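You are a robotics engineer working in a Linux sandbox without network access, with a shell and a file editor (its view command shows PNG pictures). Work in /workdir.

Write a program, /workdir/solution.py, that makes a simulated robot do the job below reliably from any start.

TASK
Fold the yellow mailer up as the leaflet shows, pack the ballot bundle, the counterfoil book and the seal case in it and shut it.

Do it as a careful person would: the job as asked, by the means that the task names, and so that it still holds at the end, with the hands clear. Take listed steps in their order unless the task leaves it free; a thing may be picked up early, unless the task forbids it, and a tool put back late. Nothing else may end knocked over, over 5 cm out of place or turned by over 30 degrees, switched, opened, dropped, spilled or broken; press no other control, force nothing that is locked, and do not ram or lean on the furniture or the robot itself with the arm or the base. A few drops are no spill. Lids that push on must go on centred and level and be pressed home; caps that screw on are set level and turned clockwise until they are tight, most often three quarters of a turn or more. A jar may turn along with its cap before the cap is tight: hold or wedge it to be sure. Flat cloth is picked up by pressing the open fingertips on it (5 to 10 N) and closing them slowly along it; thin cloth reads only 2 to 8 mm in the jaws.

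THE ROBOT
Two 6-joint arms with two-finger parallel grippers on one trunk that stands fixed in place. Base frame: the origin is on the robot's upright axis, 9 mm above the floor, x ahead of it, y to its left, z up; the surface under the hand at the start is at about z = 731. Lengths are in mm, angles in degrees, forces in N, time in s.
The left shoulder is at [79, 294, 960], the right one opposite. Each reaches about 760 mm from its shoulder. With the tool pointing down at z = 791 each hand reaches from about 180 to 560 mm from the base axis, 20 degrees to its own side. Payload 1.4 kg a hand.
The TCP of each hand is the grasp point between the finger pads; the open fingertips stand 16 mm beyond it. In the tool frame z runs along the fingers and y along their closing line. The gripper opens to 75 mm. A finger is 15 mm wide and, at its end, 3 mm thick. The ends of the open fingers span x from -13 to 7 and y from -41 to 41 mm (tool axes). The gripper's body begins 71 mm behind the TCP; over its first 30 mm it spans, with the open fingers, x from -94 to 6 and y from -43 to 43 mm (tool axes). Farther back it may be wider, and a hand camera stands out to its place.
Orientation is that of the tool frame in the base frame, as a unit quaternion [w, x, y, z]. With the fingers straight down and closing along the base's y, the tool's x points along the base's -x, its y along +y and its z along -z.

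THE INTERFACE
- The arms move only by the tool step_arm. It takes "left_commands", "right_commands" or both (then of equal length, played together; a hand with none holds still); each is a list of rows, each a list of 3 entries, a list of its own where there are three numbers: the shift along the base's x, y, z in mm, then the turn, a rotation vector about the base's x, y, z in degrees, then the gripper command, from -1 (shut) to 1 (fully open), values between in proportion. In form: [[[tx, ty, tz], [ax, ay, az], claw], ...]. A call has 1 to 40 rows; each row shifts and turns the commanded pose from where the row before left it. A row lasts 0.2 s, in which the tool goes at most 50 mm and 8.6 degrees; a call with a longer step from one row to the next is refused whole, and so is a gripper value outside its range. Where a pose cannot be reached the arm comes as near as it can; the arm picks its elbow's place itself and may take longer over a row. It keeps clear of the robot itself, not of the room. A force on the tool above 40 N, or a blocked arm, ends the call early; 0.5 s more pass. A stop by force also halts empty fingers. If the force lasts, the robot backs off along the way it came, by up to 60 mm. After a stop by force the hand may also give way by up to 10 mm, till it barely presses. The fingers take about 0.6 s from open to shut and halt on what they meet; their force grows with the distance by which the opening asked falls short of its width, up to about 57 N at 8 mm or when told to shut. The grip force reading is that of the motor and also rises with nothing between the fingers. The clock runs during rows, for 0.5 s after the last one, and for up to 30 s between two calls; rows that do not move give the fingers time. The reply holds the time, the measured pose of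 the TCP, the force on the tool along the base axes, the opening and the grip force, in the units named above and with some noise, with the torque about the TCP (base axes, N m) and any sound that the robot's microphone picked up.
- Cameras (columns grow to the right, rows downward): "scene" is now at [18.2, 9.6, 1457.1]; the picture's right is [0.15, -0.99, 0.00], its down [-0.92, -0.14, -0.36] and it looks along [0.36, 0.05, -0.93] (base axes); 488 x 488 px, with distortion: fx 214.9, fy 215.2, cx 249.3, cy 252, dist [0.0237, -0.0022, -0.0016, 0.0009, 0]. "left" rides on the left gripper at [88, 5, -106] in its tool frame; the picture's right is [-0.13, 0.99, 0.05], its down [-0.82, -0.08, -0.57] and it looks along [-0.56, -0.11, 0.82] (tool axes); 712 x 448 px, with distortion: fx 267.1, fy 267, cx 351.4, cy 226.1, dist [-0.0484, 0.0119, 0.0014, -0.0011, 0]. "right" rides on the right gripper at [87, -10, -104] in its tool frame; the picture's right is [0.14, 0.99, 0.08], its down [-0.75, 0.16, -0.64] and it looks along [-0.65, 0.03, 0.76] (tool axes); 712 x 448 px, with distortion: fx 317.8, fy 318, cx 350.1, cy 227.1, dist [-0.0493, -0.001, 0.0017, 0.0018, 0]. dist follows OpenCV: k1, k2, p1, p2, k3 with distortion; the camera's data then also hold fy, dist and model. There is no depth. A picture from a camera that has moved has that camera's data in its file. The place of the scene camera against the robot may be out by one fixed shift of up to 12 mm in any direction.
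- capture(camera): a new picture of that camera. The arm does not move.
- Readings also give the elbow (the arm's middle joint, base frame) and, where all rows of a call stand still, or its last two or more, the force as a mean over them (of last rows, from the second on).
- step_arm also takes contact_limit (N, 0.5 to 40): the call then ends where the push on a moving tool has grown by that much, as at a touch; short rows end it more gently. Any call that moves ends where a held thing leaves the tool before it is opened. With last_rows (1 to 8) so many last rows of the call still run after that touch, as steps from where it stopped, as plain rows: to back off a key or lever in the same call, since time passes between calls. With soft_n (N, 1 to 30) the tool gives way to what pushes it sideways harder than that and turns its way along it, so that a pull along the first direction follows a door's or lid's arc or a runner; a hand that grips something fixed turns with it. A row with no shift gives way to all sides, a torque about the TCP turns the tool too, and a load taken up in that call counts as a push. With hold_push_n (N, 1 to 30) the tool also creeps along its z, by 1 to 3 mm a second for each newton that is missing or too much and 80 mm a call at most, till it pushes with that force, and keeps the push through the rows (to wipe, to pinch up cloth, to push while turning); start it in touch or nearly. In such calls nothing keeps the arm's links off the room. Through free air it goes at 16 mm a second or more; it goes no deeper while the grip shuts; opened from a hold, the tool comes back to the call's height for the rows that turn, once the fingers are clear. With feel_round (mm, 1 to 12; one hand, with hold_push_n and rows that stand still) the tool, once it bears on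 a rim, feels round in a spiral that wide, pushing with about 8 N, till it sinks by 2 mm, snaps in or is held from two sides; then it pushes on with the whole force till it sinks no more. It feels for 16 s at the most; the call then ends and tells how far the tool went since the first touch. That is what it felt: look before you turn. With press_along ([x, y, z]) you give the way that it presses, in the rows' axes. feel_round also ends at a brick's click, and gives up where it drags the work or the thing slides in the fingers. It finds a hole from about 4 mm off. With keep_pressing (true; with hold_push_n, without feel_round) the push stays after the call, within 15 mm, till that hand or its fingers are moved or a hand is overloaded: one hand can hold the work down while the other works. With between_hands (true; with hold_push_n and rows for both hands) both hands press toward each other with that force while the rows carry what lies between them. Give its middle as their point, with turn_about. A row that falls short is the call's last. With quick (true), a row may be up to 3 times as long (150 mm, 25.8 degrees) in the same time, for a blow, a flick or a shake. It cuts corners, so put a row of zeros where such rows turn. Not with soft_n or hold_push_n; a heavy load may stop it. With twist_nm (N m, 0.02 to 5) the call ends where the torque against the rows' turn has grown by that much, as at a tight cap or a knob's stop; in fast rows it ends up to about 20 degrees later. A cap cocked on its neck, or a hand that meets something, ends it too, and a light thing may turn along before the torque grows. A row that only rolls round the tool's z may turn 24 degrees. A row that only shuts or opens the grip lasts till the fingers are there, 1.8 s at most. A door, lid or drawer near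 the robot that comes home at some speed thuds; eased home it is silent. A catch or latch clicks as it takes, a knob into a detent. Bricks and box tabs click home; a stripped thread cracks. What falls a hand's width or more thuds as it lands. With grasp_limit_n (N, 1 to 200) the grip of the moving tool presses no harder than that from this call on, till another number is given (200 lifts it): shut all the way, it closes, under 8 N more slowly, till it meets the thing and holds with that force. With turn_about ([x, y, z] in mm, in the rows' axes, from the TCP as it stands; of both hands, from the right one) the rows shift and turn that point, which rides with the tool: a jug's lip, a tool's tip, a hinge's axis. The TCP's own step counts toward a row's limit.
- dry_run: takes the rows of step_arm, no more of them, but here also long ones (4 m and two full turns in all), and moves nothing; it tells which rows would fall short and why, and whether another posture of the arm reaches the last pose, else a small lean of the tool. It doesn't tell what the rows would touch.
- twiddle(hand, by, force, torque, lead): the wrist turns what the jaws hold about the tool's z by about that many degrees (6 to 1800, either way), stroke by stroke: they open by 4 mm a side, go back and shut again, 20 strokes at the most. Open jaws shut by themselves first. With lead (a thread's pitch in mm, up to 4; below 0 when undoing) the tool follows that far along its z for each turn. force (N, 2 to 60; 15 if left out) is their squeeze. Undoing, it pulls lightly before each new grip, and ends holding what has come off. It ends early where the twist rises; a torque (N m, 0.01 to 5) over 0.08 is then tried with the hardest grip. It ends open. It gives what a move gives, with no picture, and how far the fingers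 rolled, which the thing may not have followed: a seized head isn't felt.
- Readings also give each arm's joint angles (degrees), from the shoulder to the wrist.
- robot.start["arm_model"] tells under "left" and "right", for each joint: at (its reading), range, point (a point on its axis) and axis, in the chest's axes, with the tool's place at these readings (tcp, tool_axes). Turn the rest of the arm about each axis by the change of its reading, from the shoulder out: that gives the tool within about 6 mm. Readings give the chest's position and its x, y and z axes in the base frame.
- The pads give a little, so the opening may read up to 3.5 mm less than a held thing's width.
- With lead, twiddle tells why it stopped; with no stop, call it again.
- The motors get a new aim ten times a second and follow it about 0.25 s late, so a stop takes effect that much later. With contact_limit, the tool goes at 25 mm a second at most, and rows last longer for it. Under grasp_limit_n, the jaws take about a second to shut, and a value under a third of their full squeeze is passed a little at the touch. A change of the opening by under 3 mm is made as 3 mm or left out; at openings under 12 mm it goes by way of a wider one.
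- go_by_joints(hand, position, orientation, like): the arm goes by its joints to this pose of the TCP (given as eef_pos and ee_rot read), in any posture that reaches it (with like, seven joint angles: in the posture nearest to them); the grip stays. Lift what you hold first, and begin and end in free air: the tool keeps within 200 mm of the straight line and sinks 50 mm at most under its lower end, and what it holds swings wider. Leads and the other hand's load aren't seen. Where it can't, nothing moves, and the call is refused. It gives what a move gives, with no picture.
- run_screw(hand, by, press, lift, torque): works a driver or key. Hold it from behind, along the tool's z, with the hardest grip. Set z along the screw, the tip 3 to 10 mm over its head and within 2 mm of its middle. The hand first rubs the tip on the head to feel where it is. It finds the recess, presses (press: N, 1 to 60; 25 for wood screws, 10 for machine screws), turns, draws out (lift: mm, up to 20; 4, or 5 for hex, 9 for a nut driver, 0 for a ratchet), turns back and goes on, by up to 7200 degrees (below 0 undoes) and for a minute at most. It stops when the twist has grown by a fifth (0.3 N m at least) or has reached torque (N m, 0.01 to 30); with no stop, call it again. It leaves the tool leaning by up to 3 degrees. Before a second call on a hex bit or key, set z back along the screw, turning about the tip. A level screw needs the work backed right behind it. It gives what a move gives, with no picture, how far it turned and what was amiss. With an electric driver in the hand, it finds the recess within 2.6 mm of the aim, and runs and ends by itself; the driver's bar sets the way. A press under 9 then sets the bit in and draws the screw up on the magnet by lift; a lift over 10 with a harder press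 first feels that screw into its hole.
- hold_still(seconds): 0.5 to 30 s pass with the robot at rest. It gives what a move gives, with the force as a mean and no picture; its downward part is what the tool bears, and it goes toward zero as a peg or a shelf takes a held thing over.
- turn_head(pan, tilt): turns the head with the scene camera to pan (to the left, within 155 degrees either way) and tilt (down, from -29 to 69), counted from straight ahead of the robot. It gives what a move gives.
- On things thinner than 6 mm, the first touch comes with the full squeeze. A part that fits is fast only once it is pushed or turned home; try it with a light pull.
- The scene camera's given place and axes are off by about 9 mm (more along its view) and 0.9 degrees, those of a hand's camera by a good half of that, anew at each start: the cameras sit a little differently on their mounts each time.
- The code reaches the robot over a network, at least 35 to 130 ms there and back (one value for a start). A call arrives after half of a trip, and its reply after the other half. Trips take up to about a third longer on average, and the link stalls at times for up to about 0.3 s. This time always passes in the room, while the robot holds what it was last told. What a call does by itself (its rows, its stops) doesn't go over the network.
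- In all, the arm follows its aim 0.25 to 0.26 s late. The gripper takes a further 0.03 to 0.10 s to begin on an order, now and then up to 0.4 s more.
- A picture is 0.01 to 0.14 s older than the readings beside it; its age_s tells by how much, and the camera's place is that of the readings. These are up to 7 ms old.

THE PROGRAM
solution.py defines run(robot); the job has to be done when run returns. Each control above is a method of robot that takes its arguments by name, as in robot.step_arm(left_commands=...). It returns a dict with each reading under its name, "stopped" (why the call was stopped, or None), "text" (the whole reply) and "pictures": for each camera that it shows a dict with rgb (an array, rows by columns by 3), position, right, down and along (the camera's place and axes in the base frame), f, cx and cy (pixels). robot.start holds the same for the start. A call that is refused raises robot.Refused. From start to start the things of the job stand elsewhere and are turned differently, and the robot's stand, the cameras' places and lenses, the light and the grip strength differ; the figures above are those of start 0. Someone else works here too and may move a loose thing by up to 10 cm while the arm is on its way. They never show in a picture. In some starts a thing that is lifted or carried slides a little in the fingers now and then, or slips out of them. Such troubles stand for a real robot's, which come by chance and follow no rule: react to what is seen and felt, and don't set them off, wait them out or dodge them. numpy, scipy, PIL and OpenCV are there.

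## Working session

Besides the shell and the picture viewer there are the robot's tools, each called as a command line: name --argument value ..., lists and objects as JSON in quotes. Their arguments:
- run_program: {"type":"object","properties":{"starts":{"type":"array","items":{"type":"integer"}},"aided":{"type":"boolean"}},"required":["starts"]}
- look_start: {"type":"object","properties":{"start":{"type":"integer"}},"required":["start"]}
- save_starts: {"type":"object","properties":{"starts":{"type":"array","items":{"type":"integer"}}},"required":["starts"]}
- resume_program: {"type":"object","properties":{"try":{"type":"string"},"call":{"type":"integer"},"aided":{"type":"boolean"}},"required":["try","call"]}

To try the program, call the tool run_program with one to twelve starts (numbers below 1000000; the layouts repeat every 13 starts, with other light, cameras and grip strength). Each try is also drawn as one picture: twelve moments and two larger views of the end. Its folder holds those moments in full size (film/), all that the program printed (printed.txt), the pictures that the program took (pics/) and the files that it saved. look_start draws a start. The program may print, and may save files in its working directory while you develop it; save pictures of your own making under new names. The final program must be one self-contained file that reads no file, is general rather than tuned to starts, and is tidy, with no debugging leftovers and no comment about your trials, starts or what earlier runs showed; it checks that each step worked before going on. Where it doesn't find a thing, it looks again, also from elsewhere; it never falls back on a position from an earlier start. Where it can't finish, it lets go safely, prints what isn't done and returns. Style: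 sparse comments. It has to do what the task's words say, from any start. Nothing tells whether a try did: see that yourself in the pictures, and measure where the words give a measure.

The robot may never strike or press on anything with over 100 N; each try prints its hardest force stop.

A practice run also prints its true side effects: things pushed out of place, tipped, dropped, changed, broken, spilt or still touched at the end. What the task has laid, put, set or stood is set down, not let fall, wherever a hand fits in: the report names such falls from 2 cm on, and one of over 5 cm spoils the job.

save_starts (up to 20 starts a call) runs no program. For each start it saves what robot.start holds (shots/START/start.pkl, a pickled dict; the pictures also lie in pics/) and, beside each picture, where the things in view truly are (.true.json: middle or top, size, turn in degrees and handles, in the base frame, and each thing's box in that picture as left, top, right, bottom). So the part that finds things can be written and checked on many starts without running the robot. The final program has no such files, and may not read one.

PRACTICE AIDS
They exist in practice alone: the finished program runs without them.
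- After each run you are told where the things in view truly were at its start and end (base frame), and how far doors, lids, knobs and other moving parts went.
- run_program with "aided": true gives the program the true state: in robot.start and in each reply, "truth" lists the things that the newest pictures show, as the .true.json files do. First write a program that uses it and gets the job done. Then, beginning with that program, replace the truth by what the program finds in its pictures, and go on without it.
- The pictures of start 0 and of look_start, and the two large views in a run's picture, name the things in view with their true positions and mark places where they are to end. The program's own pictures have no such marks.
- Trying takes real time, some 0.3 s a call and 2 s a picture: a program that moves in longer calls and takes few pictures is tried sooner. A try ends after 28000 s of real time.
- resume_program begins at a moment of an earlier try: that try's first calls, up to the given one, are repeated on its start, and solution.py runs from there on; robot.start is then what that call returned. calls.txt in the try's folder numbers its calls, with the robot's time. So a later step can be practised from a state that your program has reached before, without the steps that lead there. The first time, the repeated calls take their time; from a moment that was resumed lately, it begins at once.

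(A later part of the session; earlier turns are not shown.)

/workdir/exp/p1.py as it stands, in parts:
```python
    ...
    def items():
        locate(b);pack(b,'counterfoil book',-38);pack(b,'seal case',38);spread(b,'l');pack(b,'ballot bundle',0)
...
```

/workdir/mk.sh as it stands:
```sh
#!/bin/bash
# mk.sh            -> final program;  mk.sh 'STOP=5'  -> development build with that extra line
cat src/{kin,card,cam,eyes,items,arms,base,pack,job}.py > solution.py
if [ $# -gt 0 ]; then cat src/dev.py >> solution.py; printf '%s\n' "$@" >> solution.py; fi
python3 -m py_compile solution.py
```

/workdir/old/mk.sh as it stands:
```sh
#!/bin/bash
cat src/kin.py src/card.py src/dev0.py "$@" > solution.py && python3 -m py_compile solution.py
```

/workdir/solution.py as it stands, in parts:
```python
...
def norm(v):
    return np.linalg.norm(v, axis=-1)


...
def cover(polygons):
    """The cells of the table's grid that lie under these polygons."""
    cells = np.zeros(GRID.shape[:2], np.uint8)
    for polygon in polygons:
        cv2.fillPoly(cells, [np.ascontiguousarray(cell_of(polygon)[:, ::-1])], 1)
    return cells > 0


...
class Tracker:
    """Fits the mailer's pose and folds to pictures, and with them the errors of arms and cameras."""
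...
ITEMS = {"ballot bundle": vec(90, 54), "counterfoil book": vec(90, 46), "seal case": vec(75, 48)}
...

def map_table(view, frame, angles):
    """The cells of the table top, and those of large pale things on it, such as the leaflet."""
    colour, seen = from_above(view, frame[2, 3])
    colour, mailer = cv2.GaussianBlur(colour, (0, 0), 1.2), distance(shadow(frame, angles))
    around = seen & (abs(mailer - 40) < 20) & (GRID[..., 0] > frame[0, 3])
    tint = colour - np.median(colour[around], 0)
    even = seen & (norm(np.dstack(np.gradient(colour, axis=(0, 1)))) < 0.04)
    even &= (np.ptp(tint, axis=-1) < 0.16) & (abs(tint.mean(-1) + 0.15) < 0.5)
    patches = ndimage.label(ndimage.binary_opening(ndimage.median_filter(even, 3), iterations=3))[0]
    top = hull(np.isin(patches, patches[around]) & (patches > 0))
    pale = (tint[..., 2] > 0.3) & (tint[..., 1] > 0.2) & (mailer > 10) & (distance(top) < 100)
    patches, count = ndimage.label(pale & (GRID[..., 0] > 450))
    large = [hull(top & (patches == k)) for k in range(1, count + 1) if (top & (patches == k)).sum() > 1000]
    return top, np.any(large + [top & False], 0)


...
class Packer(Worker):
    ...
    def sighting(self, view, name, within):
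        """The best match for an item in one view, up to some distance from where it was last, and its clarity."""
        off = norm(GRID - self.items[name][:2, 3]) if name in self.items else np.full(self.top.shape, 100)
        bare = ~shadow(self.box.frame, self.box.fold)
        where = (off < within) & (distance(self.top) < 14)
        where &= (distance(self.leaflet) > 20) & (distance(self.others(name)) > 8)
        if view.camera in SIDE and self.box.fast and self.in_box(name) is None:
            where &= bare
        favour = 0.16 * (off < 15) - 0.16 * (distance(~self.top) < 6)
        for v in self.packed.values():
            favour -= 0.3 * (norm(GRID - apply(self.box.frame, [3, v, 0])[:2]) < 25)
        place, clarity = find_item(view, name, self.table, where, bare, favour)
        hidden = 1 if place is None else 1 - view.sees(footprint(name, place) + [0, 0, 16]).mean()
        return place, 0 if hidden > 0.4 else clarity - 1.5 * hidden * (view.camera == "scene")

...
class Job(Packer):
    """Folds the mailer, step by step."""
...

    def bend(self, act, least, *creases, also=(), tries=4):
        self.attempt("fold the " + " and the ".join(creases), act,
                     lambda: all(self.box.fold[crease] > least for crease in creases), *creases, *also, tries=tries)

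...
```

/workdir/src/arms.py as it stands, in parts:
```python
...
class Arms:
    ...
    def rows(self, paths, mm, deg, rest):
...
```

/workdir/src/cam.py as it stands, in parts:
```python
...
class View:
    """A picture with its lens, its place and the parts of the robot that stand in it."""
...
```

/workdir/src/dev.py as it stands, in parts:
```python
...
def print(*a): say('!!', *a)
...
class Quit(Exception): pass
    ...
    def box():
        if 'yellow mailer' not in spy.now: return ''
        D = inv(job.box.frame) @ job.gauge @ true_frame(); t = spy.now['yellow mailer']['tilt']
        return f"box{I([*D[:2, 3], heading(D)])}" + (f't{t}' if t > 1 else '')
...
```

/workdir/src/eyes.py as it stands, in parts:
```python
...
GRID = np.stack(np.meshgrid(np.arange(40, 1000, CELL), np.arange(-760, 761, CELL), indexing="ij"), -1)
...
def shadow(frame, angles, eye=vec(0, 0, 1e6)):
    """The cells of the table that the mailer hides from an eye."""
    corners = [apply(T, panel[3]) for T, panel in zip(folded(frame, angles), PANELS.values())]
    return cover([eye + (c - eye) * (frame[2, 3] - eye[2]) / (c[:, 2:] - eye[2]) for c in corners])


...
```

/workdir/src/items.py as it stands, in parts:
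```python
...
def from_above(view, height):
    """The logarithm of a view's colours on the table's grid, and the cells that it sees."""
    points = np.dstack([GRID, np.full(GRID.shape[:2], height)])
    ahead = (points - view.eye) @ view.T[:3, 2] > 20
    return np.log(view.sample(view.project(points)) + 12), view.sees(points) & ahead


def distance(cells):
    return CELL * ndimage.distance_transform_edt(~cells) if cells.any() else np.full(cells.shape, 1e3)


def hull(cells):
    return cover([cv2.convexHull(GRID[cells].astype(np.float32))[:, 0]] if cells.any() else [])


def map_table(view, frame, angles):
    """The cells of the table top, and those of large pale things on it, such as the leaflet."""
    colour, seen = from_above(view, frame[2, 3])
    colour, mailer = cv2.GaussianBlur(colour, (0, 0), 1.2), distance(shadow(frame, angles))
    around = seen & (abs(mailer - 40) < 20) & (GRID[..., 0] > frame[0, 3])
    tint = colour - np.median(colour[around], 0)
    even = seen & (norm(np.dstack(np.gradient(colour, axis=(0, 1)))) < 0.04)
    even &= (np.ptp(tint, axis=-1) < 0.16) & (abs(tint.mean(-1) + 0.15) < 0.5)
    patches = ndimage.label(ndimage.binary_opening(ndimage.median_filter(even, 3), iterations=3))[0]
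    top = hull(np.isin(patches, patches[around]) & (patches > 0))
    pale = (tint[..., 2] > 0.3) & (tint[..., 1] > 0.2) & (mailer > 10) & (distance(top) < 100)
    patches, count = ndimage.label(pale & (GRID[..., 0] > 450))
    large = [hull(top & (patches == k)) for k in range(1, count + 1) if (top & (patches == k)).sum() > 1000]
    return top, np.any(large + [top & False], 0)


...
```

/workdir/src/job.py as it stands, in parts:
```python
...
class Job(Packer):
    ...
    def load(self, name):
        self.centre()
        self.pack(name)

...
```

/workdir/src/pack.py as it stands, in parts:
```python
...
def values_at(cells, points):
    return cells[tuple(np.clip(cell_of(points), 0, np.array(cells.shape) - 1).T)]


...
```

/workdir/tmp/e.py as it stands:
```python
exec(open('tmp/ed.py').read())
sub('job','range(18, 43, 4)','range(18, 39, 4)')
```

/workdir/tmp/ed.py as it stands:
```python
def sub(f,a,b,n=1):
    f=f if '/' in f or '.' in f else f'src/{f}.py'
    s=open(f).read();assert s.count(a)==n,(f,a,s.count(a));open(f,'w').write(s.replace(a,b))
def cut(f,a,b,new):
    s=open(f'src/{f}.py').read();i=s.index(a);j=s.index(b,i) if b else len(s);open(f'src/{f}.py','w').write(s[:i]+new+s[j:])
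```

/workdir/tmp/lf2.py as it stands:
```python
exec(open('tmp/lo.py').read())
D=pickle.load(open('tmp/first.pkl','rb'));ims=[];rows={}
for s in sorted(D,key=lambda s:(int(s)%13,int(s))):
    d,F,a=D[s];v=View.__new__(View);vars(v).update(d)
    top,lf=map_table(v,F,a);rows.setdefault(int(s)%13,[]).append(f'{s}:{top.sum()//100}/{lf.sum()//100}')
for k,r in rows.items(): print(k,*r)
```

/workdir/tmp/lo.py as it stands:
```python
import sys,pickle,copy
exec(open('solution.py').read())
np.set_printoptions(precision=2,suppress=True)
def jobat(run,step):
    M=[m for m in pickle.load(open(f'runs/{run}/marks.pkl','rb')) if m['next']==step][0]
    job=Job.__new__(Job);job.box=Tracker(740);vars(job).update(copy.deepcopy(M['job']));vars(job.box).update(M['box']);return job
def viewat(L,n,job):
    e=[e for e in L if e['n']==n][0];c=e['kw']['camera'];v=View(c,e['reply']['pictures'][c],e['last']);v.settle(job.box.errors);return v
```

```bash
cd /workdir && cat > tmp/a.py <<'E'
exec(open('tmp/lo.py').read())
D=pickle.load(open('tmp/first.pkl','rb'));ims=[]
for s in ('603','109','108','510'):
    d,frame,angles=D[s];view=View.__new__(View);vars(view).update(d)
    top,lf=map_table(view,frame,angles)
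    colour, seen = from_above(view, frame[2, 3]);im=np.clip((np.exp(colour)-12)*1.3,0,255).astype(np.uint8)
    colour, mailer = cv2.GaussianBlur(colour, (0, 0), 1.2), distance(shadow(frame, angles))
    around = seen & (abs(mailer - 40) < 20) & (GRID[..., 0] > frame[0, 3])
    tint = colour - np.median(colour[around], 0)
    pale = (tint[..., 2] > 0.3) & (tint[..., 1] > 0.2) & (mailer > 10) & (distance(top) < 100)& (GRID[..., 0] > 450)
    for m,col in ((top,(0,255,0)),(lf,(255,0,0)),(pale,(0,0,255))):
        im[m&~ndimage.binary_erosion(m)]=col
    ims.append(cv2.resize(im[::-1,::-1],None,fx=1.7,fy=1.7,interpolation=cv2.INTER_NEAREST))
cv2.imwrite('tmp/x.png',np.vstack([np.hstack(ims[:2]),np.hstack(ims[2:])])[...,::-1])
E
python tmp/a.py
```

```text
(no output)
```

View /workdir/tmp/x.png

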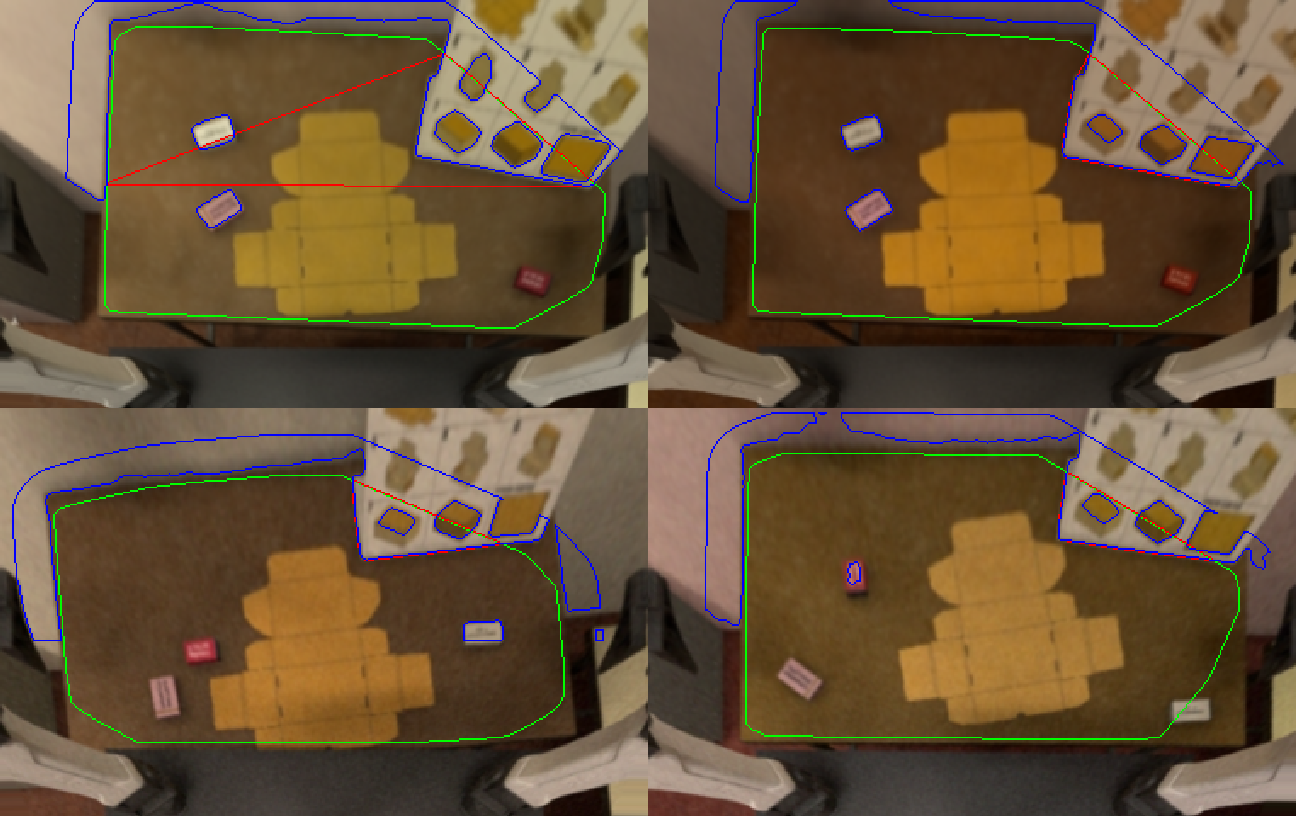

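```bash
cd /workdir && cat > tmp/a.py <<'E'
exec(open('tmp/ed.py').read())
sub('items','''    large = [hull(top & (patches == k)) for k in range(1, count + 1) if (top & (patches == k)).sum() > 1000]
    return top, np.any(large + [top & False], 0)''','''    parts, inland = [top & (patches == k) for k in range(1, count + 1)], distance(~top) > 20
    large = [hull(part & (distance(part & inland) < 50)) for part in parts if (part & inland).sum() > 600]
    return top, np.any(large + [top & False], 0)''')
E
python tmp/a.py; ./mk.sh; python tmp/lf2.py
cat > tmp/a.py <<'E'
exec(open('tmp/lo.py').read())
import glob
D=pickle.load(open('tmp/first.pkl','rb'));rows={}
P={0:[(529,334),(549,-268),(283,393)],2:[(606,421),(472,-287),(417,557)],3:[(350,406),(287,-505),(588,281)],4:[(310,371),(461,-371)],5:[(681,256),(340,-484)],6:[(233,263),(394,-409)],7:[(297,485),(449,475)],9:[(462,487)],12:[(451,454)]}
for s in sorted(D,key=lambda s:(int(s)%13,int(s))):
    if int(s)%13 not in P: continue
    d,F,a=D[s];v=View.__new__(View);vars(v).update(d)
    top,lf=map_table(v,F,a);m=values_at(distance(~top)-distance(top),np.array(P[int(s)%13])).min()
    rows.setdefault(int(s)%13,[]).append(f'{s}:{m:.0f}')
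for k,r in rows.items(): print(k,*r)
E
python tmp/a.py
```

```text
0 0:423/25 78:432/26 91:427/24 104:429/26 208:423/22 507:432/26 611:432/26
1 1:457/23 27:449/23 79:449/24 92:447/24 105:450/22 508:449/22
2 2:451/26 28:449/26 80:419/26 93:453/27 106:452/26 509:446/25 600:448/21
3 3:454/26 42:452/26 81:438/26 107:441/23 211:457/26 510:428/20 601:444/25
4 4:436/32 30:430/30 82:426/29 108:409/21 511:429/30 602:425/28
5 5:435/35 44:437/38 83:440/39 96:431/36 109:435/38 603:440/38
6 6:414/26 71:408/27 84:414/27 110:408/27 500:423/28 604:413/28
7 7:437/23 33:431/24 85:432/24 111:428/23 202:425/23 501:428/23 605:429/23
8 8:456/29 73:445/28 86:463/30 112:447/26 502:442/24 606:458/26
9 9:464/27 61:454/26 74:457/26 87:458/27 100:455/27 204:457/27 503:452/26 607:455/27
10 10:440/34 75:452/38 88:456/39 101:451/37 504:450/37 608:458/39
11 11:438/26 76:435/27 89:441/28 102:435/28 505:428/26 609:435/26
12 12:457/38 77:457/38 90:455/38 103:469/41 207:457/38 311:458/39 506:464/40 610:453/38
0 0:76 78:88 91:84 104:92 208:84 507:84 611:92
2 2:120 28:116 80:18 93:116 106:119 509:114 600:116
3 3:49 42:50 81:16 107:29 211:48 510:-6 601:23
4 4:120 30:116 82:108 108:104 511:108 602:112
5 5:63 44:80 83:79 96:54 109:75 603:84
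6 6:36 71:24 84:36 110:24 500:40 604:28
7 7:64 33:68 85:45 111:63 202:61 501:59 605:57
9 9:108 61:104 74:104 87:112 100:100 204:96 503:108 607:108
12 12:176 77:177 90:178 103:176 207:176 311:184 506:184 610:176
```

```bash
cd /workdir && cp solution.py tmp/before.py && cat > tmp/a.py <<'E'
exec(open('tmp/ed.py').read())
sub('items','''def map_table(''','''def with_corners(top):
    """The table top with its rim and its near corners, which the arms may have hidden."""
    whole = cover([cv2.boxPoints(cv2.minAreaRect(GRID[top].astype(np.float32)))])
    return (distance(top) < 14) | whole & (GRID[..., 0] < 500)


def map_table(''')
sub('pack','''where = (off < within) & (distance(self.top) < 14)''','''where = (off < within) & with_corners(self.top)''')
E
python tmp/a.py; ./mk.sh
cat > tmp/lf3.py <<'E'
exec(open('tmp/lo.py').read())
D=pickle.load(open('tmp/first.pkl','rb'));ims=[];res={}
for s in sorted(D,key=lambda s:(int(s)%13,int(s))):
    d,F,a=D[s];v=View.__new__(View);vars(v).update(d)
    job=Job.__new__(Job);job.box=Tracker(740);job.box.frame,job.box.fold=F,a;job.items={};job.packed={}
    job.top,job.leaflet=map_table(v,F,a);o=[]
    for name in reversed(ITEMS):
        P,c=job.sighting(v,name,160)
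        if c>0.42: job.items[name]=P
        o.append((P[0,3],P[1,3],c))
    res.setdefault(int(s)%13,{})[s]=np.array(o)
    if s in ('510','80','108','504','71','81'):
        colour, seen = from_above(v, F[2, 3]);im=np.clip((np.exp(colour)-12)*1.3,0,255).astype(np.uint8)
        for m,col in ((job.top,(0,255,0)),(job.leaflet,(255,0,0)),(with_corners(job.top),(0,0,255))):
            im[m&~ndimage.binary_erosion(m)]=col
        ims.append(im[::-1,::-1])
cv2.imwrite('tmp/x.png',np.vstack([np.hstack(ims[:3]),np.hstack(ims[3:])])[...,::-1])
for k,r in res.items():
    med=np.median(list(r.values()),0)
    print(k,[(s,i,round(float(norm(o[i,:2]-med[i,:2]))),round(float(o[i,2]),2)) for s,o in r.items() for i in range(3) if norm(o[i,:2]-med[i,:2])>25 or o[i,2]<0.42])
E
python tmp/lf3.py
```

```text
0 []
1 []
2 []
3 []
4 []
5 [('96', 0, 3, 0.33)]
6 []
7 []
8 [('502', 2, 0, 0.4)]
9 [('9', 2, 1, 0.38)]
10 [('101', 2, 3, 0.4)]
11 []
12 []
```

View /workdir/tmp/x.png

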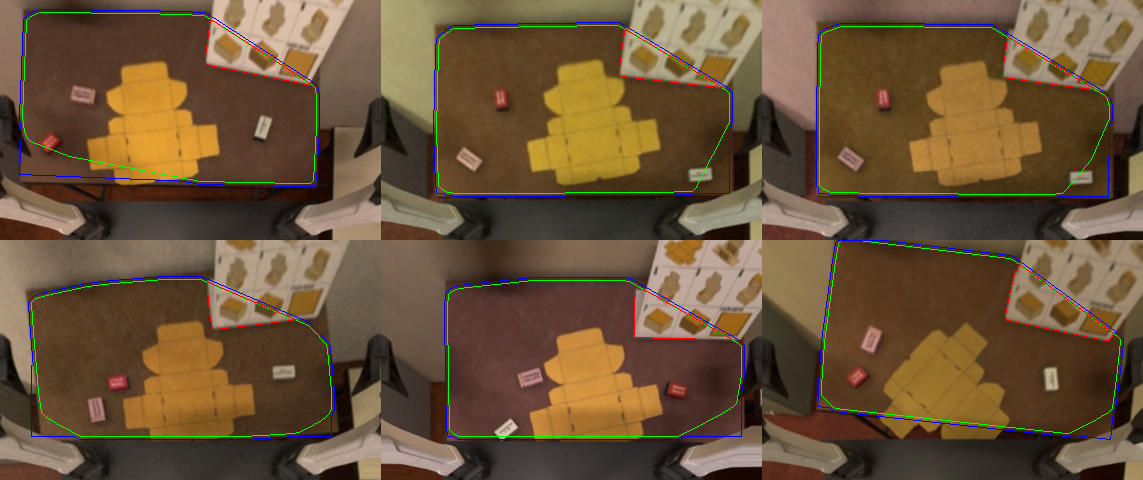

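```bash
cd /workdir && cat > tmp/a.py <<'E'
exec(open('tmp/ed.py').read())
sub('job','also=(), tries=4):','also=(), tries=6):')
E
python tmp/a.py; ./mk.sh && cp solution.py old/solution_121.py && ./mk.sh 'STOP=99'
```

```text
(no output)
```

run_program --starts '[603,612,613,614,615,617,618,619,620,621,622,623]' --aided true

```text
start 603: the program ran to its end; ended at 1005 s after 530 calls; force stops 0; side effects: none; picture: runs/121_start603/film.png
truly, at the start (base frame, mm): yellow mailer middle [403.0, -46.0, 750.0], turned -87.0 degrees; ballot bundle middle [501.0, 243.0, 756.0], turned -57.0 degrees; yellow mailer inside top [407.0, -45.0, 751.0], turned -87.0 degrees; counterfoil book middle [681.0, 256.0, 756.0], turned 109.0 degrees; seal case middle [340.0, -484.0, 756.0], turned 71.0 degrees; yellow mailer right front ear middle [308.0, -186.0, 750.0], turned to -0.0 degrees (shut 90.0, open 0.0); yellow mailer right outer wall middle [410.0, -190.0, 750.0], turned to 0.0 degrees (shut 90.0, open 0.0); yellow mailer right wall top middle [412.0, -230.0, 750.0], turned to 0.0 degrees (shut 90.0, open 0.0); yellow mailer right inner wall middle [414.0, -270.0, 750.0], turned to 0.0 degrees (shut 90.0, open 0.0); yellow mailer left front ear middle [295.0, 84.0, 750.0], turned to -0.0 degrees (shut 90.0, open 0.0); yellow mailer front wall middle [300.0, -51.0, 750.0], turned to 0.0 degrees (shut 90.0, open 0.0); yellow mailer right back ear middle [511.0, -175.0, 750.0], turned to 0.0 degrees (shut 90.0, open 0.0); yellow mailer left outer wall middle [396.0, 99.0, 750.0], turned to 0.0 degrees (shut 90.0, open 0.0); yellow mailer left wall top middle [394.0, 139.0, 750.0], turned to 0.0 degrees (shut 90.0, open 0.0); yellow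 mailer left inner wall middle [392.0, 178.0, 750.0], turned to 0.0 degrees (shut 90.0, open 0.0); yellow mailer back wall middle [506.0, -40.0, 750.0], turned to -0.0 degrees (shut 90.0, open 0.0)
truly, at the end (base frame, mm): yellow mailer middle [430.0, 9.0, 750.0], turned -86.0 degrees; yellow mailer left wall top middle [423.0, 114.0, 823.0], turned to 90.5 degrees (shut 90.0, open 0.0); yellow mailer left front ear middle [386.0, 112.0, 785.0], turned to 89.6 degrees (shut 90.0, open 0.0); yellow mailer right wall top middle [437.0, -96.0, 823.0], turned to 89.0 degrees (shut 90.0, open 0.0); yellow mailer right front ear middle [400.0, -98.0, 785.0], turned to 89.6 degrees (shut 90.0, open 0.0); yellow mailer left outer wall middle [423.0, 117.0, 787.0], turned to 89.6 degrees (shut 90.0, open 0.0); yellow mailer left inner wall middle [423.0, 110.0, 787.0], turned to 88.9 degrees (shut 90.0, open 0.0); yellow mailer left lid wing middle [425.0, 105.0, 793.0], turned to 92.5 degrees (shut 90.0, open 0.0); yellow mailer right outer wall middle [437.0, -99.0, 787.0], turned to 89.6 degrees (shut 90.0, open 0.0); yellow mailer right inner wall middle [436.0, -92.0, 787.0], turned to 90.5 degrees (shut 90.0, open 0.0); yellow mailer right lid wing middle [437.0, -85.0, 793.0], turned to 94.6 degrees (shut 90.0, open 0.0); yellow mailer lid middle [430.0, 9.0, 821.0], turned to 91.3 degrees (shut 90.0, open 0.0); yellow mailer front wall middle [363.0, 5.0, 786.0], turned to 89.3 degrees (shut 90.0, open 0.0); yellow mailer tuck flap middle [366.0, 5.0, 785.0], turned to 88.3 degrees (shut 90.0, open 0.0); yellow mailer back wall middle [496.0, 14.0, 787.0], turned to 90.7 degrees (shut 90.0, open 0.0); leaflet middle [694.0, -433.0, 881.0], turned -100.0 degrees
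truly, parts that move: yellow mailer right front ear turns from 90 (shut) to 0 (open) degrees: -0 at the start, -74.1 to 172 on the way, 89.6 at the end; yellow mailer right outer wall turns from 90 (shut) to 0 (open) degrees: 0 at the start, 0 to 90.3 on the way, 89.6 at the end; yellow mailer right wall top turns from 90 (shut) to 0 (open) degrees: 0 at the start, -0.3 to 94.1 on the way, 89 at the end; yellow mailer right inner wall turns from 90 (shut) to 0 (open) degrees: 0 at the start, 0 to 109.4 on the way, 90.5 at the end; yellow mailer left front ear turns from 90 (shut) to 0 (open) degrees: -0 at the start, -74.1 to 171.9 on the way, 89.6 at the end; yellow mailer front wall turns from 90 (shut) to 0 (open) degrees: 0 at the start, 0 to 160.3 on the way, 89.3 at the end; yellow mailer right back ear turns from 90 (shut) to 0 (open) degrees: 0 at the start, -29.6 to 163.2 on the way, 89.6 at the end; yellow mailer left outer wall turns from 90 (shut) to 0 (open) degrees: 0 at the start, 0 to 90.4 on the way, 89.6 at the end

start 612: the program ran to its end; ended at 986 s after 500 calls; force stops 0; side effects: none; picture: runs/121_start612/film.png
truly, at the start (base frame, mm): yellow mailer middle [393.0, -127.0, 739.0], turned -87.0 degrees; ballot bundle middle [598.0, 215.0, 745.0], turned 31.0 degrees; yellow mailer inside top [397.0, -127.0, 740.0], turned -87.0 degrees; counterfoil book middle [619.0, 84.0, 745.0], turned -165.0 degrees; seal case middle [498.0, -422.0, 745.0], turned -43.0 degrees; yellow mailer right front ear middle [298.0, -267.0, 739.0], turned to -0.0 degrees (shut 90.0, open 0.0); yellow mailer right outer wall middle [400.0, -272.0, 739.0], turned to -0.0 degrees (shut 90.0, open 0.0); yellow mailer front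 wall middle [290.0, -132.0, 739.0], turned to 0.0 degrees (shut 90.0, open 0.0); yellow mailer right wall top middle [402.0, -312.0, 739.0], turned to 0.0 degrees (shut 90.0, open 0.0); yellow mailer right inner wall middle [404.0, -351.0, 739.0], turned to 0.0 degrees (shut 90.0, open 0.0); yellow mailer right back ear middle [501.0, -257.0, 739.0], turned to 0.0 degrees (shut 90.0, open 0.0); yellow mailer back wall middle [496.0, -122.0, 739.0], turned to -0.0 degrees (shut 90.0, open 0.0); yellow mailer left front ear middle [285.0, 3.0, 739.0], turned to -0.0 degrees (shut 90.0, open 0.0); yellow mailer left outer wall middle [386.0, 18.0, 739.0], turned to 0.0 degrees (shut 90.0, open 0.0); yellow mailer right lid wing middle [604.0, -242.0, 739.0], turned to 0.0 degrees (shut 90.0, open 0.0); yellow mailer left wall top middle [384.0, 58.0, 739.0], turned to 0.0 degrees (shut 90.0, open 0.0)
truly, at the end (base frame, mm): yellow mailer middle [414.0, -1.0, 739.0], turned -87.0 degrees; yellow mailer left wall top middle [409.0, 104.0, 812.0], turned to 88.8 degrees (shut 90.0, open 0.0); yellow mailer right wall top middle [419.0, -106.0, 812.0], turned to 88.5 degrees (shut 90.0, open 0.0); yellow mailer right front ear middle [382.0, -108.0, 774.0], turned to 89.6 degrees (shut 90.0, open 0.0); yellow mailer left front ear middle [372.0, 102.0, 774.0], turned to 89.6 degrees (shut 90.0, open 0.0); yellow mailer right outer wall middle [419.0, -110.0, 776.0], turned to 89.6 degrees (shut 90.0, open 0.0); yellow mailer left outer wall middle [409.0, 107.0, 776.0], turned to 89.6 degrees (shut 90.0, open 0.0); yellow mailer right inner wall middle [419.0, -102.0, 776.0], turned to 90.9 degrees (shut 90.0, open 0.0); yellow mailer left inner wall middle [409.0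, 100.0, 776.0], turned to 90.6 degrees (shut 90.0, open 0.0); yellow mailer right lid wing middle [419.0, -97.0, 782.0], turned to 92.1 degrees (shut 90.0, open 0.0); yellow mailer left lid wing middle [410.0, 94.0, 782.0], turned to 93.3 degrees (shut 90.0, open 0.0); yellow mailer lid middle [414.0, -1.0, 809.0], turned to 91.0 degrees (shut 90.0, open 0.0); yellow mailer front wall middle [347.0, -4.0, 775.0], turned to 89.3 degrees (shut 90.0, open 0.0); yellow mailer tuck flap middle [350.0, -4.0, 774.0], turned to 88.7 degrees (shut 90.0, open 0.0); yellow mailer back wall middle [480.0, 2.0, 775.0], turned to 91.0 degrees (shut 90.0, open 0.0)
truly, parts that move: yellow mailer right front ear turns from 90 (shut) to 0 (open) degrees: -0 at the start, -71.7 to 172 on the way, 89.6 at the end; yellow mailer right outer wall turns from 90 (shut) to 0 (open) degrees: -0 at the start, -0 to 90.4 on the way, 89.6 at the end; yellow mailer front wall turns from 90 (shut) to 0 (open) degrees: 0 at the start, 0 to 159.5 on the way, 89.3 at the end; yellow mailer right wall top turns from 90 (shut) to 0 (open) degrees: 0 at the start, -0.3 to 95.4 on the way, 88.5 at the end; yellow mailer right inner wall turns from 90 (shut) to 0 (open) degrees: 0 at the start, 0 to 109.5 on the way, 90.9 at the end; yellow mailer right back ear turns from 90 (shut) to 0 (open) degrees: 0 at the start, -30.1 to 168.4 on the way, 89.6 at the end; yellow mailer back wall turns from 90 (shut) to 0 (open) degrees: -0 at the start, -0.8 to 149.5 on the way, 91 at the end; yellow mailer left front ear turns from 90 (shut) to 0 (open) degrees: -0 at the start, -71.7 to 171.9 on the way, 89.6 at the end

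start 613: the program ran to its end; ended at 959 s after 500 calls; force stops 0; side effects: none; picture: runs/121_start613/film.png
truly, at the start (base frame, mm): yellow mailer middle [405.0, 147.0, 751.0], turned -83.0 degrees; ballot bundle middle [606.0, 421.0, 757.0], turned 79.0 degrees; yellow mailer inside top [409.0, 148.0, 752.0], turned -83.0 degrees; counterfoil book middle [472.0, -287.0, 757.0], turned -18.0 degrees; seal case middle [417.0, 557.0, 757.0], turned -45.0 degrees; yellow mailer right front ear middle [319.0, 2.0, 751.0], turned to -0.0 degrees (shut 90.0, open 0.0); yellow mailer left front ear middle [288.0, 270.0, 751.0], turned to -0.0 degrees (shut 90.0, open 0.0); yellow mailer front wall middle [303.0, 136.0, 751.0], turned to 0.0 degrees (shut 90.0, open 0.0); yellow mailer right outer wall middle [422.0, 3.0, 751.0], turned to -0.0 degrees (shut 90.0, open 0.0); yellow mailer left outer wall middle [388.0, 291.0, 751.0], turned to 0.0 degrees (shut 90.0, open 0.0); yellow mailer right wall top middle [426.0, -36.0, 751.0], turned to 0.0 degrees (shut 90.0, open 0.0); yellow mailer left wall top middle [384.0, 331.0, 751.0], turned to 0.0 degrees (shut 90.0, open 0.0); yellow mailer right inner wall middle [431.0, -75.0, 751.0], turned to 0.0 degrees (shut 90.0, open 0.0); yellow mailer left inner wall middle [379.0, 370.0, 751.0], turned to 0.0 degrees (shut 90.0, open 0.0); yellow mailer left back ear middle [490.0, 293.0, 751.0], turned to 0.0 degrees (shut 90.0, open 0.0); yellow mailer right back ear middle [521.0, 25.0, 751.0], turned to 0.0 degrees (shut 90.0, open 0.0)
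truly, at the end (base frame, mm): yellow mailer middle [404.0, -2.0, 751.0], turned -85.0 degrees; yellow mailer left wall top middle [395.0, 103.0, 824.0], turned to 90.0 degrees (shut 90.0, open 0.0); yellow mailer right wall top middle [413.0, -107.0, 824.0], turned to 89.9 degrees (shut 90.0, open 0.0); yellow mailer right front ear middle [377.0, -110.0, 786.0], turned to 89.6 degrees (shut 90.0, open 0.0); yellow mailer left front ear middle [359.0, 100.0, 786.0], turned to 89.6 degrees (shut 90.0, open 0.0); yellow mailer left outer wall middle [395.0, 106.0, 788.0], turned to 89.6 degrees (shut 90.0, open 0.0); yellow mailer right outer wall middle [414.0, -110.0, 788.0], turned to 89.6 degrees (shut 90.0, open 0.0); yellow mailer left inner wall middle [396.0, 99.0, 788.0], turned to 89.5 degrees (shut 90.0, open 0.0); yellow mailer right inner wall middle [413.0, -103.0, 788.0], turned to 89.6 degrees (shut 90.0, open 0.0); yellow mailer left lid wing middle [397.0, 93.0, 794.0], turned to 93.5 degrees (shut 90.0, open 0.0); yellow mailer right lid wing middle [413.0, -97.0, 794.0], turned to 93.5 degrees (shut 90.0, open 0.0); yellow mailer front wall middle [338.0, -8.0, 787.0], turned to 89.3 degrees (shut 90.0, open 0.0); yellow mailer tuck flap middle [341.0, -7.0, 786.0], turned to 88.7 degrees (shut 90.0, open 0.0); yellow mailer lid middle [405.0, -2.0, 821.0], turned to 91.0 degrees (shut 90.0, open 0.0); yellow mailer back wall middle [470.0, 4.0, 787.0], turned to 91.0 degrees (shut 90.0, open 0.0)
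truly, parts that move: yellow mailer right front ear turns from 90 (shut) to 0 (open) degrees: -0 at the start, -73.6 to 172 on the way, 89.6 at the end; yellow mailer left front ear turns from 90 (shut) to 0 (open) degrees: -0 at the start, -73.6 to 172 on the way, 89.6 at the end; yellow mailer front wall turns from 90 (shut) to 0 (open) degrees: 0 at the start, 0 to 160.1 on the way, 89.3 at the end; yellow mailer right outer wall turns from 90 (shut) to 0 (open) degrees: -0 at the start, -0 to 90.3 on the way, 89.6 at the end; yellow mailer left outer wall turns from 90 (shut) to 0 (open) degrees: 0 at the start, 0 to 90.4 on the way, 89.6 at the end; yellow mailer right wall top turns from 90 (shut) to 0 (open) degrees: 0 at the start, -0.3 to 96.7 on the way, 89.9 at the end; yellow mailer left wall top turns from 90 (shut) to 0 (open) degrees: 0 at the start, -0.1 to 91.9 on the way, 90 at the end; yellow mailer right inner wall turns from 90 (shut) to 0 (open) degrees: 0 at the start, 0 to 109.5 on the way, 89.6 at the end

start 614: the program ran to its end; ended at 999 s after 513 calls; force stops 0; side effects: none; picture: runs/121_start614/film.png
truly, at the start (base frame, mm): yellow mailer middle [409.0, -86.0, 742.0], turned -80.0 degrees; ballot bundle middle [350.0, 406.0, 748.0], turned 54.0 degrees; yellow mailer inside top [413.0, -85.0, 743.0], turned -80.0 degrees; counterfoil book middle [287.0, -505.0, 748.0], turned 94.0 degrees; seal case middle [588.0, 281.0, 748.0], turned 7.0 degrees; yellow mailer front wall middle [308.0, -103.0, 742.0], turned to 0.0 degrees (shut 90.0, open 0.0); yellow mailer right front ear middle [332.0, -236.0, 742.0], turned to -0.0 degrees (shut 90.0, open 0.0); yellow mailer left inner wall middle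 [371.0, 135.0, 742.0], turned to 0.0 degrees (shut 90.0, open 0.0); yellow mailer left wall top middle [377.0, 96.0, 742.0], turned to 0.0 degrees (shut 90.0, open 0.0); yellow mailer left front ear middle [286.0, 30.0, 742.0], turned to -0.0 degrees (shut 90.0, open 0.0); yellow mailer left outer wall middle [384.0, 57.0, 742.0], turned to 0.0 degrees (shut 90.0, open 0.0); yellow mailer right outer wall middle [433.0, -229.0, 742.0], turned to -0.0 degrees (shut 90.0, open 0.0); yellow mailer right wall top middle [440.0, -268.0, 742.0], turned to 0.0 degrees (shut 90.0, open 0.0); yellow mailer right inner wall middle [447.0, -307.0, 742.0], turned to 0.0 degrees (shut 90.0, open 0.0); yellow mailer back wall middle [511.0, -68.0, 742.0], turned to -0.0 degrees (shut 90.0, open 0.0); yellow mailer left back ear middle [486.0, 65.0, 742.0], turned to 0.0 degrees (shut 90.0, open 0.0)
truly, at the end (base frame, mm): yellow mailer middle [410.0, 3.0, 742.0], turned -87.0 degrees; yellow mailer left wall top middle [405.0, 108.0, 815.0], turned to 89.3 degrees (shut 90.0, open 0.0); yellow mailer right wall top middle [415.0, -102.0, 815.0], turned to 89.5 degrees (shut 90.0, open 0.0); yellow mailer right front ear middle [378.0, -104.0, 778.0], turned to 89.6 degrees (shut 90.0, open 0.0); yellow mailer left front ear middle [368.0, 106.0, 778.0], turned to 89.6 degrees (shut 90.0, open 0.0); yellow mailer left outer wall middle [405.0, 111.0, 779.0], turned to 89.6 degrees (shut 90.0, open 0.0); yellow mailer right outer wall middle [415.0, -106.0, 779.0], turned to 89.6 degrees (shut 90.0, open 0.0); yellow mailer left inner wall middle [405.0, 104.0, 779.0], turned to 90.2 degrees (shut 90.0, open 0.0); yellow mailer right inner wall middle [415.0, -99.0, 779.0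], turned to 90.0 degrees (shut 90.0, open 0.0); yellow mailer left lid wing middle [406.0, 98.0, 785.0], turned to 93.6 degrees (shut 90.0, open 0.0); yellow mailer right lid wing middle [415.0, -93.0, 785.0], turned to 93.1 degrees (shut 90.0, open 0.0); yellow mailer front wall middle [343.0, 0.0, 778.0], turned to 89.3 degrees (shut 90.0, open 0.0); yellow mailer lid middle [410.0, 3.0, 813.0], turned to 91.0 degrees (shut 90.0, open 0.0); yellow mailer tuck flap middle [346.0, 0.0, 777.0], turned to 88.7 degrees (shut 90.0, open 0.0); yellow mailer back wall middle [476.0, 6.0, 779.0], turned to 91.0 degrees (shut 90.0, open 0.0); leaflet middle [760.0, -412.0, 873.0], turned -97.0 degrees
truly, parts that move: yellow mailer front wall turns from 90 (shut) to 0 (open) degrees: 0 at the start, 0 to 159.6 on the way, 89.3 at the end; yellow mailer right front ear turns from 90 (shut) to 0 (open) degrees: -0 at the start, -71.7 to 172 on the way, 89.6 at the end; yellow mailer left inner wall turns from 90 (shut) to 0 (open) degrees: 0 at the start, 0 to 106.1 on the way, 90.2 at the end; yellow mailer left wall top turns from 90 (shut) to 0 (open) degrees: 0 at the start, -0.1 to 91.7 on the way, 89.3 at the end; yellow mailer left front ear turns from 90 (shut) to 0 (open) degrees: -0 at the start, -71.7 to 172 on the way, 89.6 at the end; yellow mailer left outer wall turns from 90 (shut) to 0 (open) degrees: 0 at the start, 0 to 90.4 on the way, 89.6 at the end; yellow mailer right outer wall turns from 90 (shut) to 0 (open) degrees: -0 at the start, -0 to 90.3 on the way, 89.6 at the end; yellow mailer right wall top turns from 90 (shut) to 0 (open) degrees: 0 at the start, -4.1 to 96 on the way, 89.5 at the end

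start 615: the program ran to its end; ended at 910 s after 477 calls; force stops 0; side effects: none; picture: runs/121_start615/film.png
truly, at the start (base frame, mm): yellow mailer middle [328.0, 6.0, 732.0], turned -83.0 degrees; ballot bundle middle [310.0, 371.0, 739.0], turned 10.0 degrees; yellow mailer inside top [332.0, 6.0, 734.0], turned -83.0 degrees; counterfoil book middle [461.0, -371.0, 739.0], turned 94.0 degrees; seal case middle [419.0, 287.0, 739.0], turned 99.0 degrees; yellow mailer left inner wall middle [302.0, 228.0, 732.0], turned to 0.0 degrees (shut 90.0, open 0.0); yellow mailer left wall top middle [306.0, 189.0, 732.0], turned to 0.0 degrees (shut 90.0, open 0.0); yellow mailer left outer wall middle [311.0, 150.0, 732.0], turned to 0.0 degrees (shut 90.0, open 0.0); yellow mailer left back ear middle [413.0, 152.0, 732.0], turned to 0.0 degrees (shut 90.0, open 0.0); yellow mailer front wall middle [226.0, -6.0, 732.0], turned to 0.0 degrees (shut 90.0, open 0.0); yellow mailer right front ear middle [243.0, -140.0, 732.0], turned to -0.0 degrees (shut 90.0, open 0.0); yellow mailer right outer wall middle [345.0, -138.0, 732.0], turned to -0.0 degrees (shut 90.0, open 0.0); yellow mailer left front ear middle [211.0, 128.0, 732.0], turned to -0.0 degrees (shut 90.0, open 0.0); yellow mailer right wall top middle [350.0, -178.0, 732.0], turned to 0.0 degrees (shut 90.0, open 0.0); yellow mailer left lid wing middle [517.0, 154.0, 732.0], turned to 0.0 degrees (shut 90.0, open 0.0); yellow mailer right inner wall middle [355.0, -217.0, 732.0], turned to 0.0 degrees (shut 90.0, open 0.0)
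truly, at the end (base frame, mm): yellow mailer middle [410.0, 0.0, 732.0], turned -87.0 degrees; yellow mailer left wall top middle [404.0, 105.0, 805.0], turned to 89.8 degrees (shut 90.0, open 0.0); yellow mailer right wall top middle [416.0, -105.0, 805.0], turned to 88.4 degrees (shut 90.0, open 0.0); yellow mailer right front ear middle [379.0, -107.0, 768.0], turned to 89.6 degrees (shut 90.0, open 0.0); yellow mailer left front ear middle [368.0, 103.0, 768.0], turned to 89.6 degrees (shut 90.0, open 0.0); yellow mailer left outer wall middle [404.0, 108.0, 769.0], turned to 89.6 degrees (shut 90.0, open 0.0); yellow mailer right outer wall middle [416.0, -108.0, 769.0], turned to 89.6 degrees (shut 90.0, open 0.0); yellow mailer left inner wall middle [405.0, 101.0, 769.0], turned to 89.6 degrees (shut 90.0, open 0.0); yellow mailer left lid wing middle [405.0, 95.0, 775.0], turned to 93.4 degrees (shut 90.0, open 0.0); yellow mailer right inner wall middle [416.0, -101.0, 769.0], turned to 91.0 degrees (shut 90.0, open 0.0); yellow mailer right lid wing middle [416.0, -95.0, 775.0], turned to 93.0 degrees (shut 90.0, open 0.0); yellow mailer lid middle [410.0, 0.0, 803.0], turned to 91.0 degrees (shut 90.0, open 0.0); yellow mailer front wall middle [343.0, -4.0, 768.0], turned to 89.3 degrees (shut 90.0, open 0.0); yellow mailer tuck flap middle [346.0, -4.0, 767.0], turned to 88.7 degrees (shut 90.0, open 0.0); yellow mailer back wall middle [476.0, 4.0, 769.0], turned to 91.0 degrees (shut 90.0, open 0.0); leaflet middle [759.0, -293.0, 863.0], turned -82.0 degrees
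truly, parts that move: yellow mailer left inner wall turns from 90 (shut) to 0 (open) degrees: 0 at the start, 0 to 109.4 on the way, 89.6 at the end; yellow mailer left wall top turns from 90 (shut) to 0 (open) degrees: 0 at the start, -0.1 to 91.4 on the way, 89.8 at the end; yellow mailer left outer wall turns from 90 (shut) to 0 (open) degrees: 0 at the start, 0 to 90.4 on the way, 89.6 at the end; yellow mailer left back ear turns from 90 (shut) to 0 (open) degrees: 0 at the start, -30.9 to 160.1 on the way, 89.6 at the end; yellow mailer front wall turns from 90 (shut) to 0 (open) degrees: 0 at the start, 0 to 160.3 on the way, 89.3 at the end; yellow mailer right front ear turns from 90 (shut) to 0 (open) degrees: -0 at the start, -74.3 to 172 on the way, 89.6 at the end; yellow mailer right outer wall turns from 90 (shut) to 0 (open) degrees: -0 at the start, -0 to 90.3 on the way, 89.6 at the end; yellow mailer left front ear turns from 90 (shut) to 0 (open) degrees: -0 at the start, -74.3 to 171.9 on the way, 89.6 at the end

start 617: the program ran to its end; ended at 928 s after 489 calls; force stops 0; side effects: none; picture: runs/121_start617/film.png
truly, at the start (base frame, mm): yellow mailer middle [305.0, -95.0, 749.0], turned -77.0 degrees; ballot bundle middle [440.0, 167.0, 756.0], turned -73.0 degrees; yellow mailer inside top [309.0, -94.0, 751.0], turned -77.0 degrees; counterfoil book middle [233.0, 263.0, 756.0], turned -50.0 degrees; seal case middle [394.0, -409.0, 756.0], turned -104.0 degrees; yellow mailer right outer wall middle [337.0, -236.0, 749.0], turned to -0.0 degrees (shut 90.0, open 0.0); yellow mailer left inner wall middle [256.0, 124.0, 749.0], turned to 0.0 degrees (shut 90.0, open 0.0); yellow mailer left wall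 top middle [264.0, 85.0, 749.0], turned to 0.0 degrees (shut 90.0, open 0.0); yellow mailer right wall top middle [346.0, -275.0, 749.0], turned to 0.0 degrees (shut 90.0, open 0.0); yellow mailer left outer wall middle [273.0, 47.0, 749.0], turned to 0.0 degrees (shut 90.0, open 0.0); yellow mailer left back ear middle [374.0, 59.0, 749.0], turned to 0.0 degrees (shut 90.0, open 0.0); yellow mailer right inner wall middle [354.0, -313.0, 749.0], turned to 0.0 degrees (shut 90.0, open 0.0); yellow mailer right back ear middle [434.0, -204.0, 749.0], turned to 0.0 degrees (shut 90.0, open 0.0); yellow mailer right front ear middle [236.0, -249.0, 749.0], turned to -0.0 degrees (shut 90.0, open 0.0); yellow mailer back wall middle [406.0, -72.0, 749.0], turned to -0.0 degrees (shut 90.0, open 0.0); yellow mailer front wall middle [205.0, -117.0, 749.0], turned to 0.0 degrees (shut 90.0, open 0.0)
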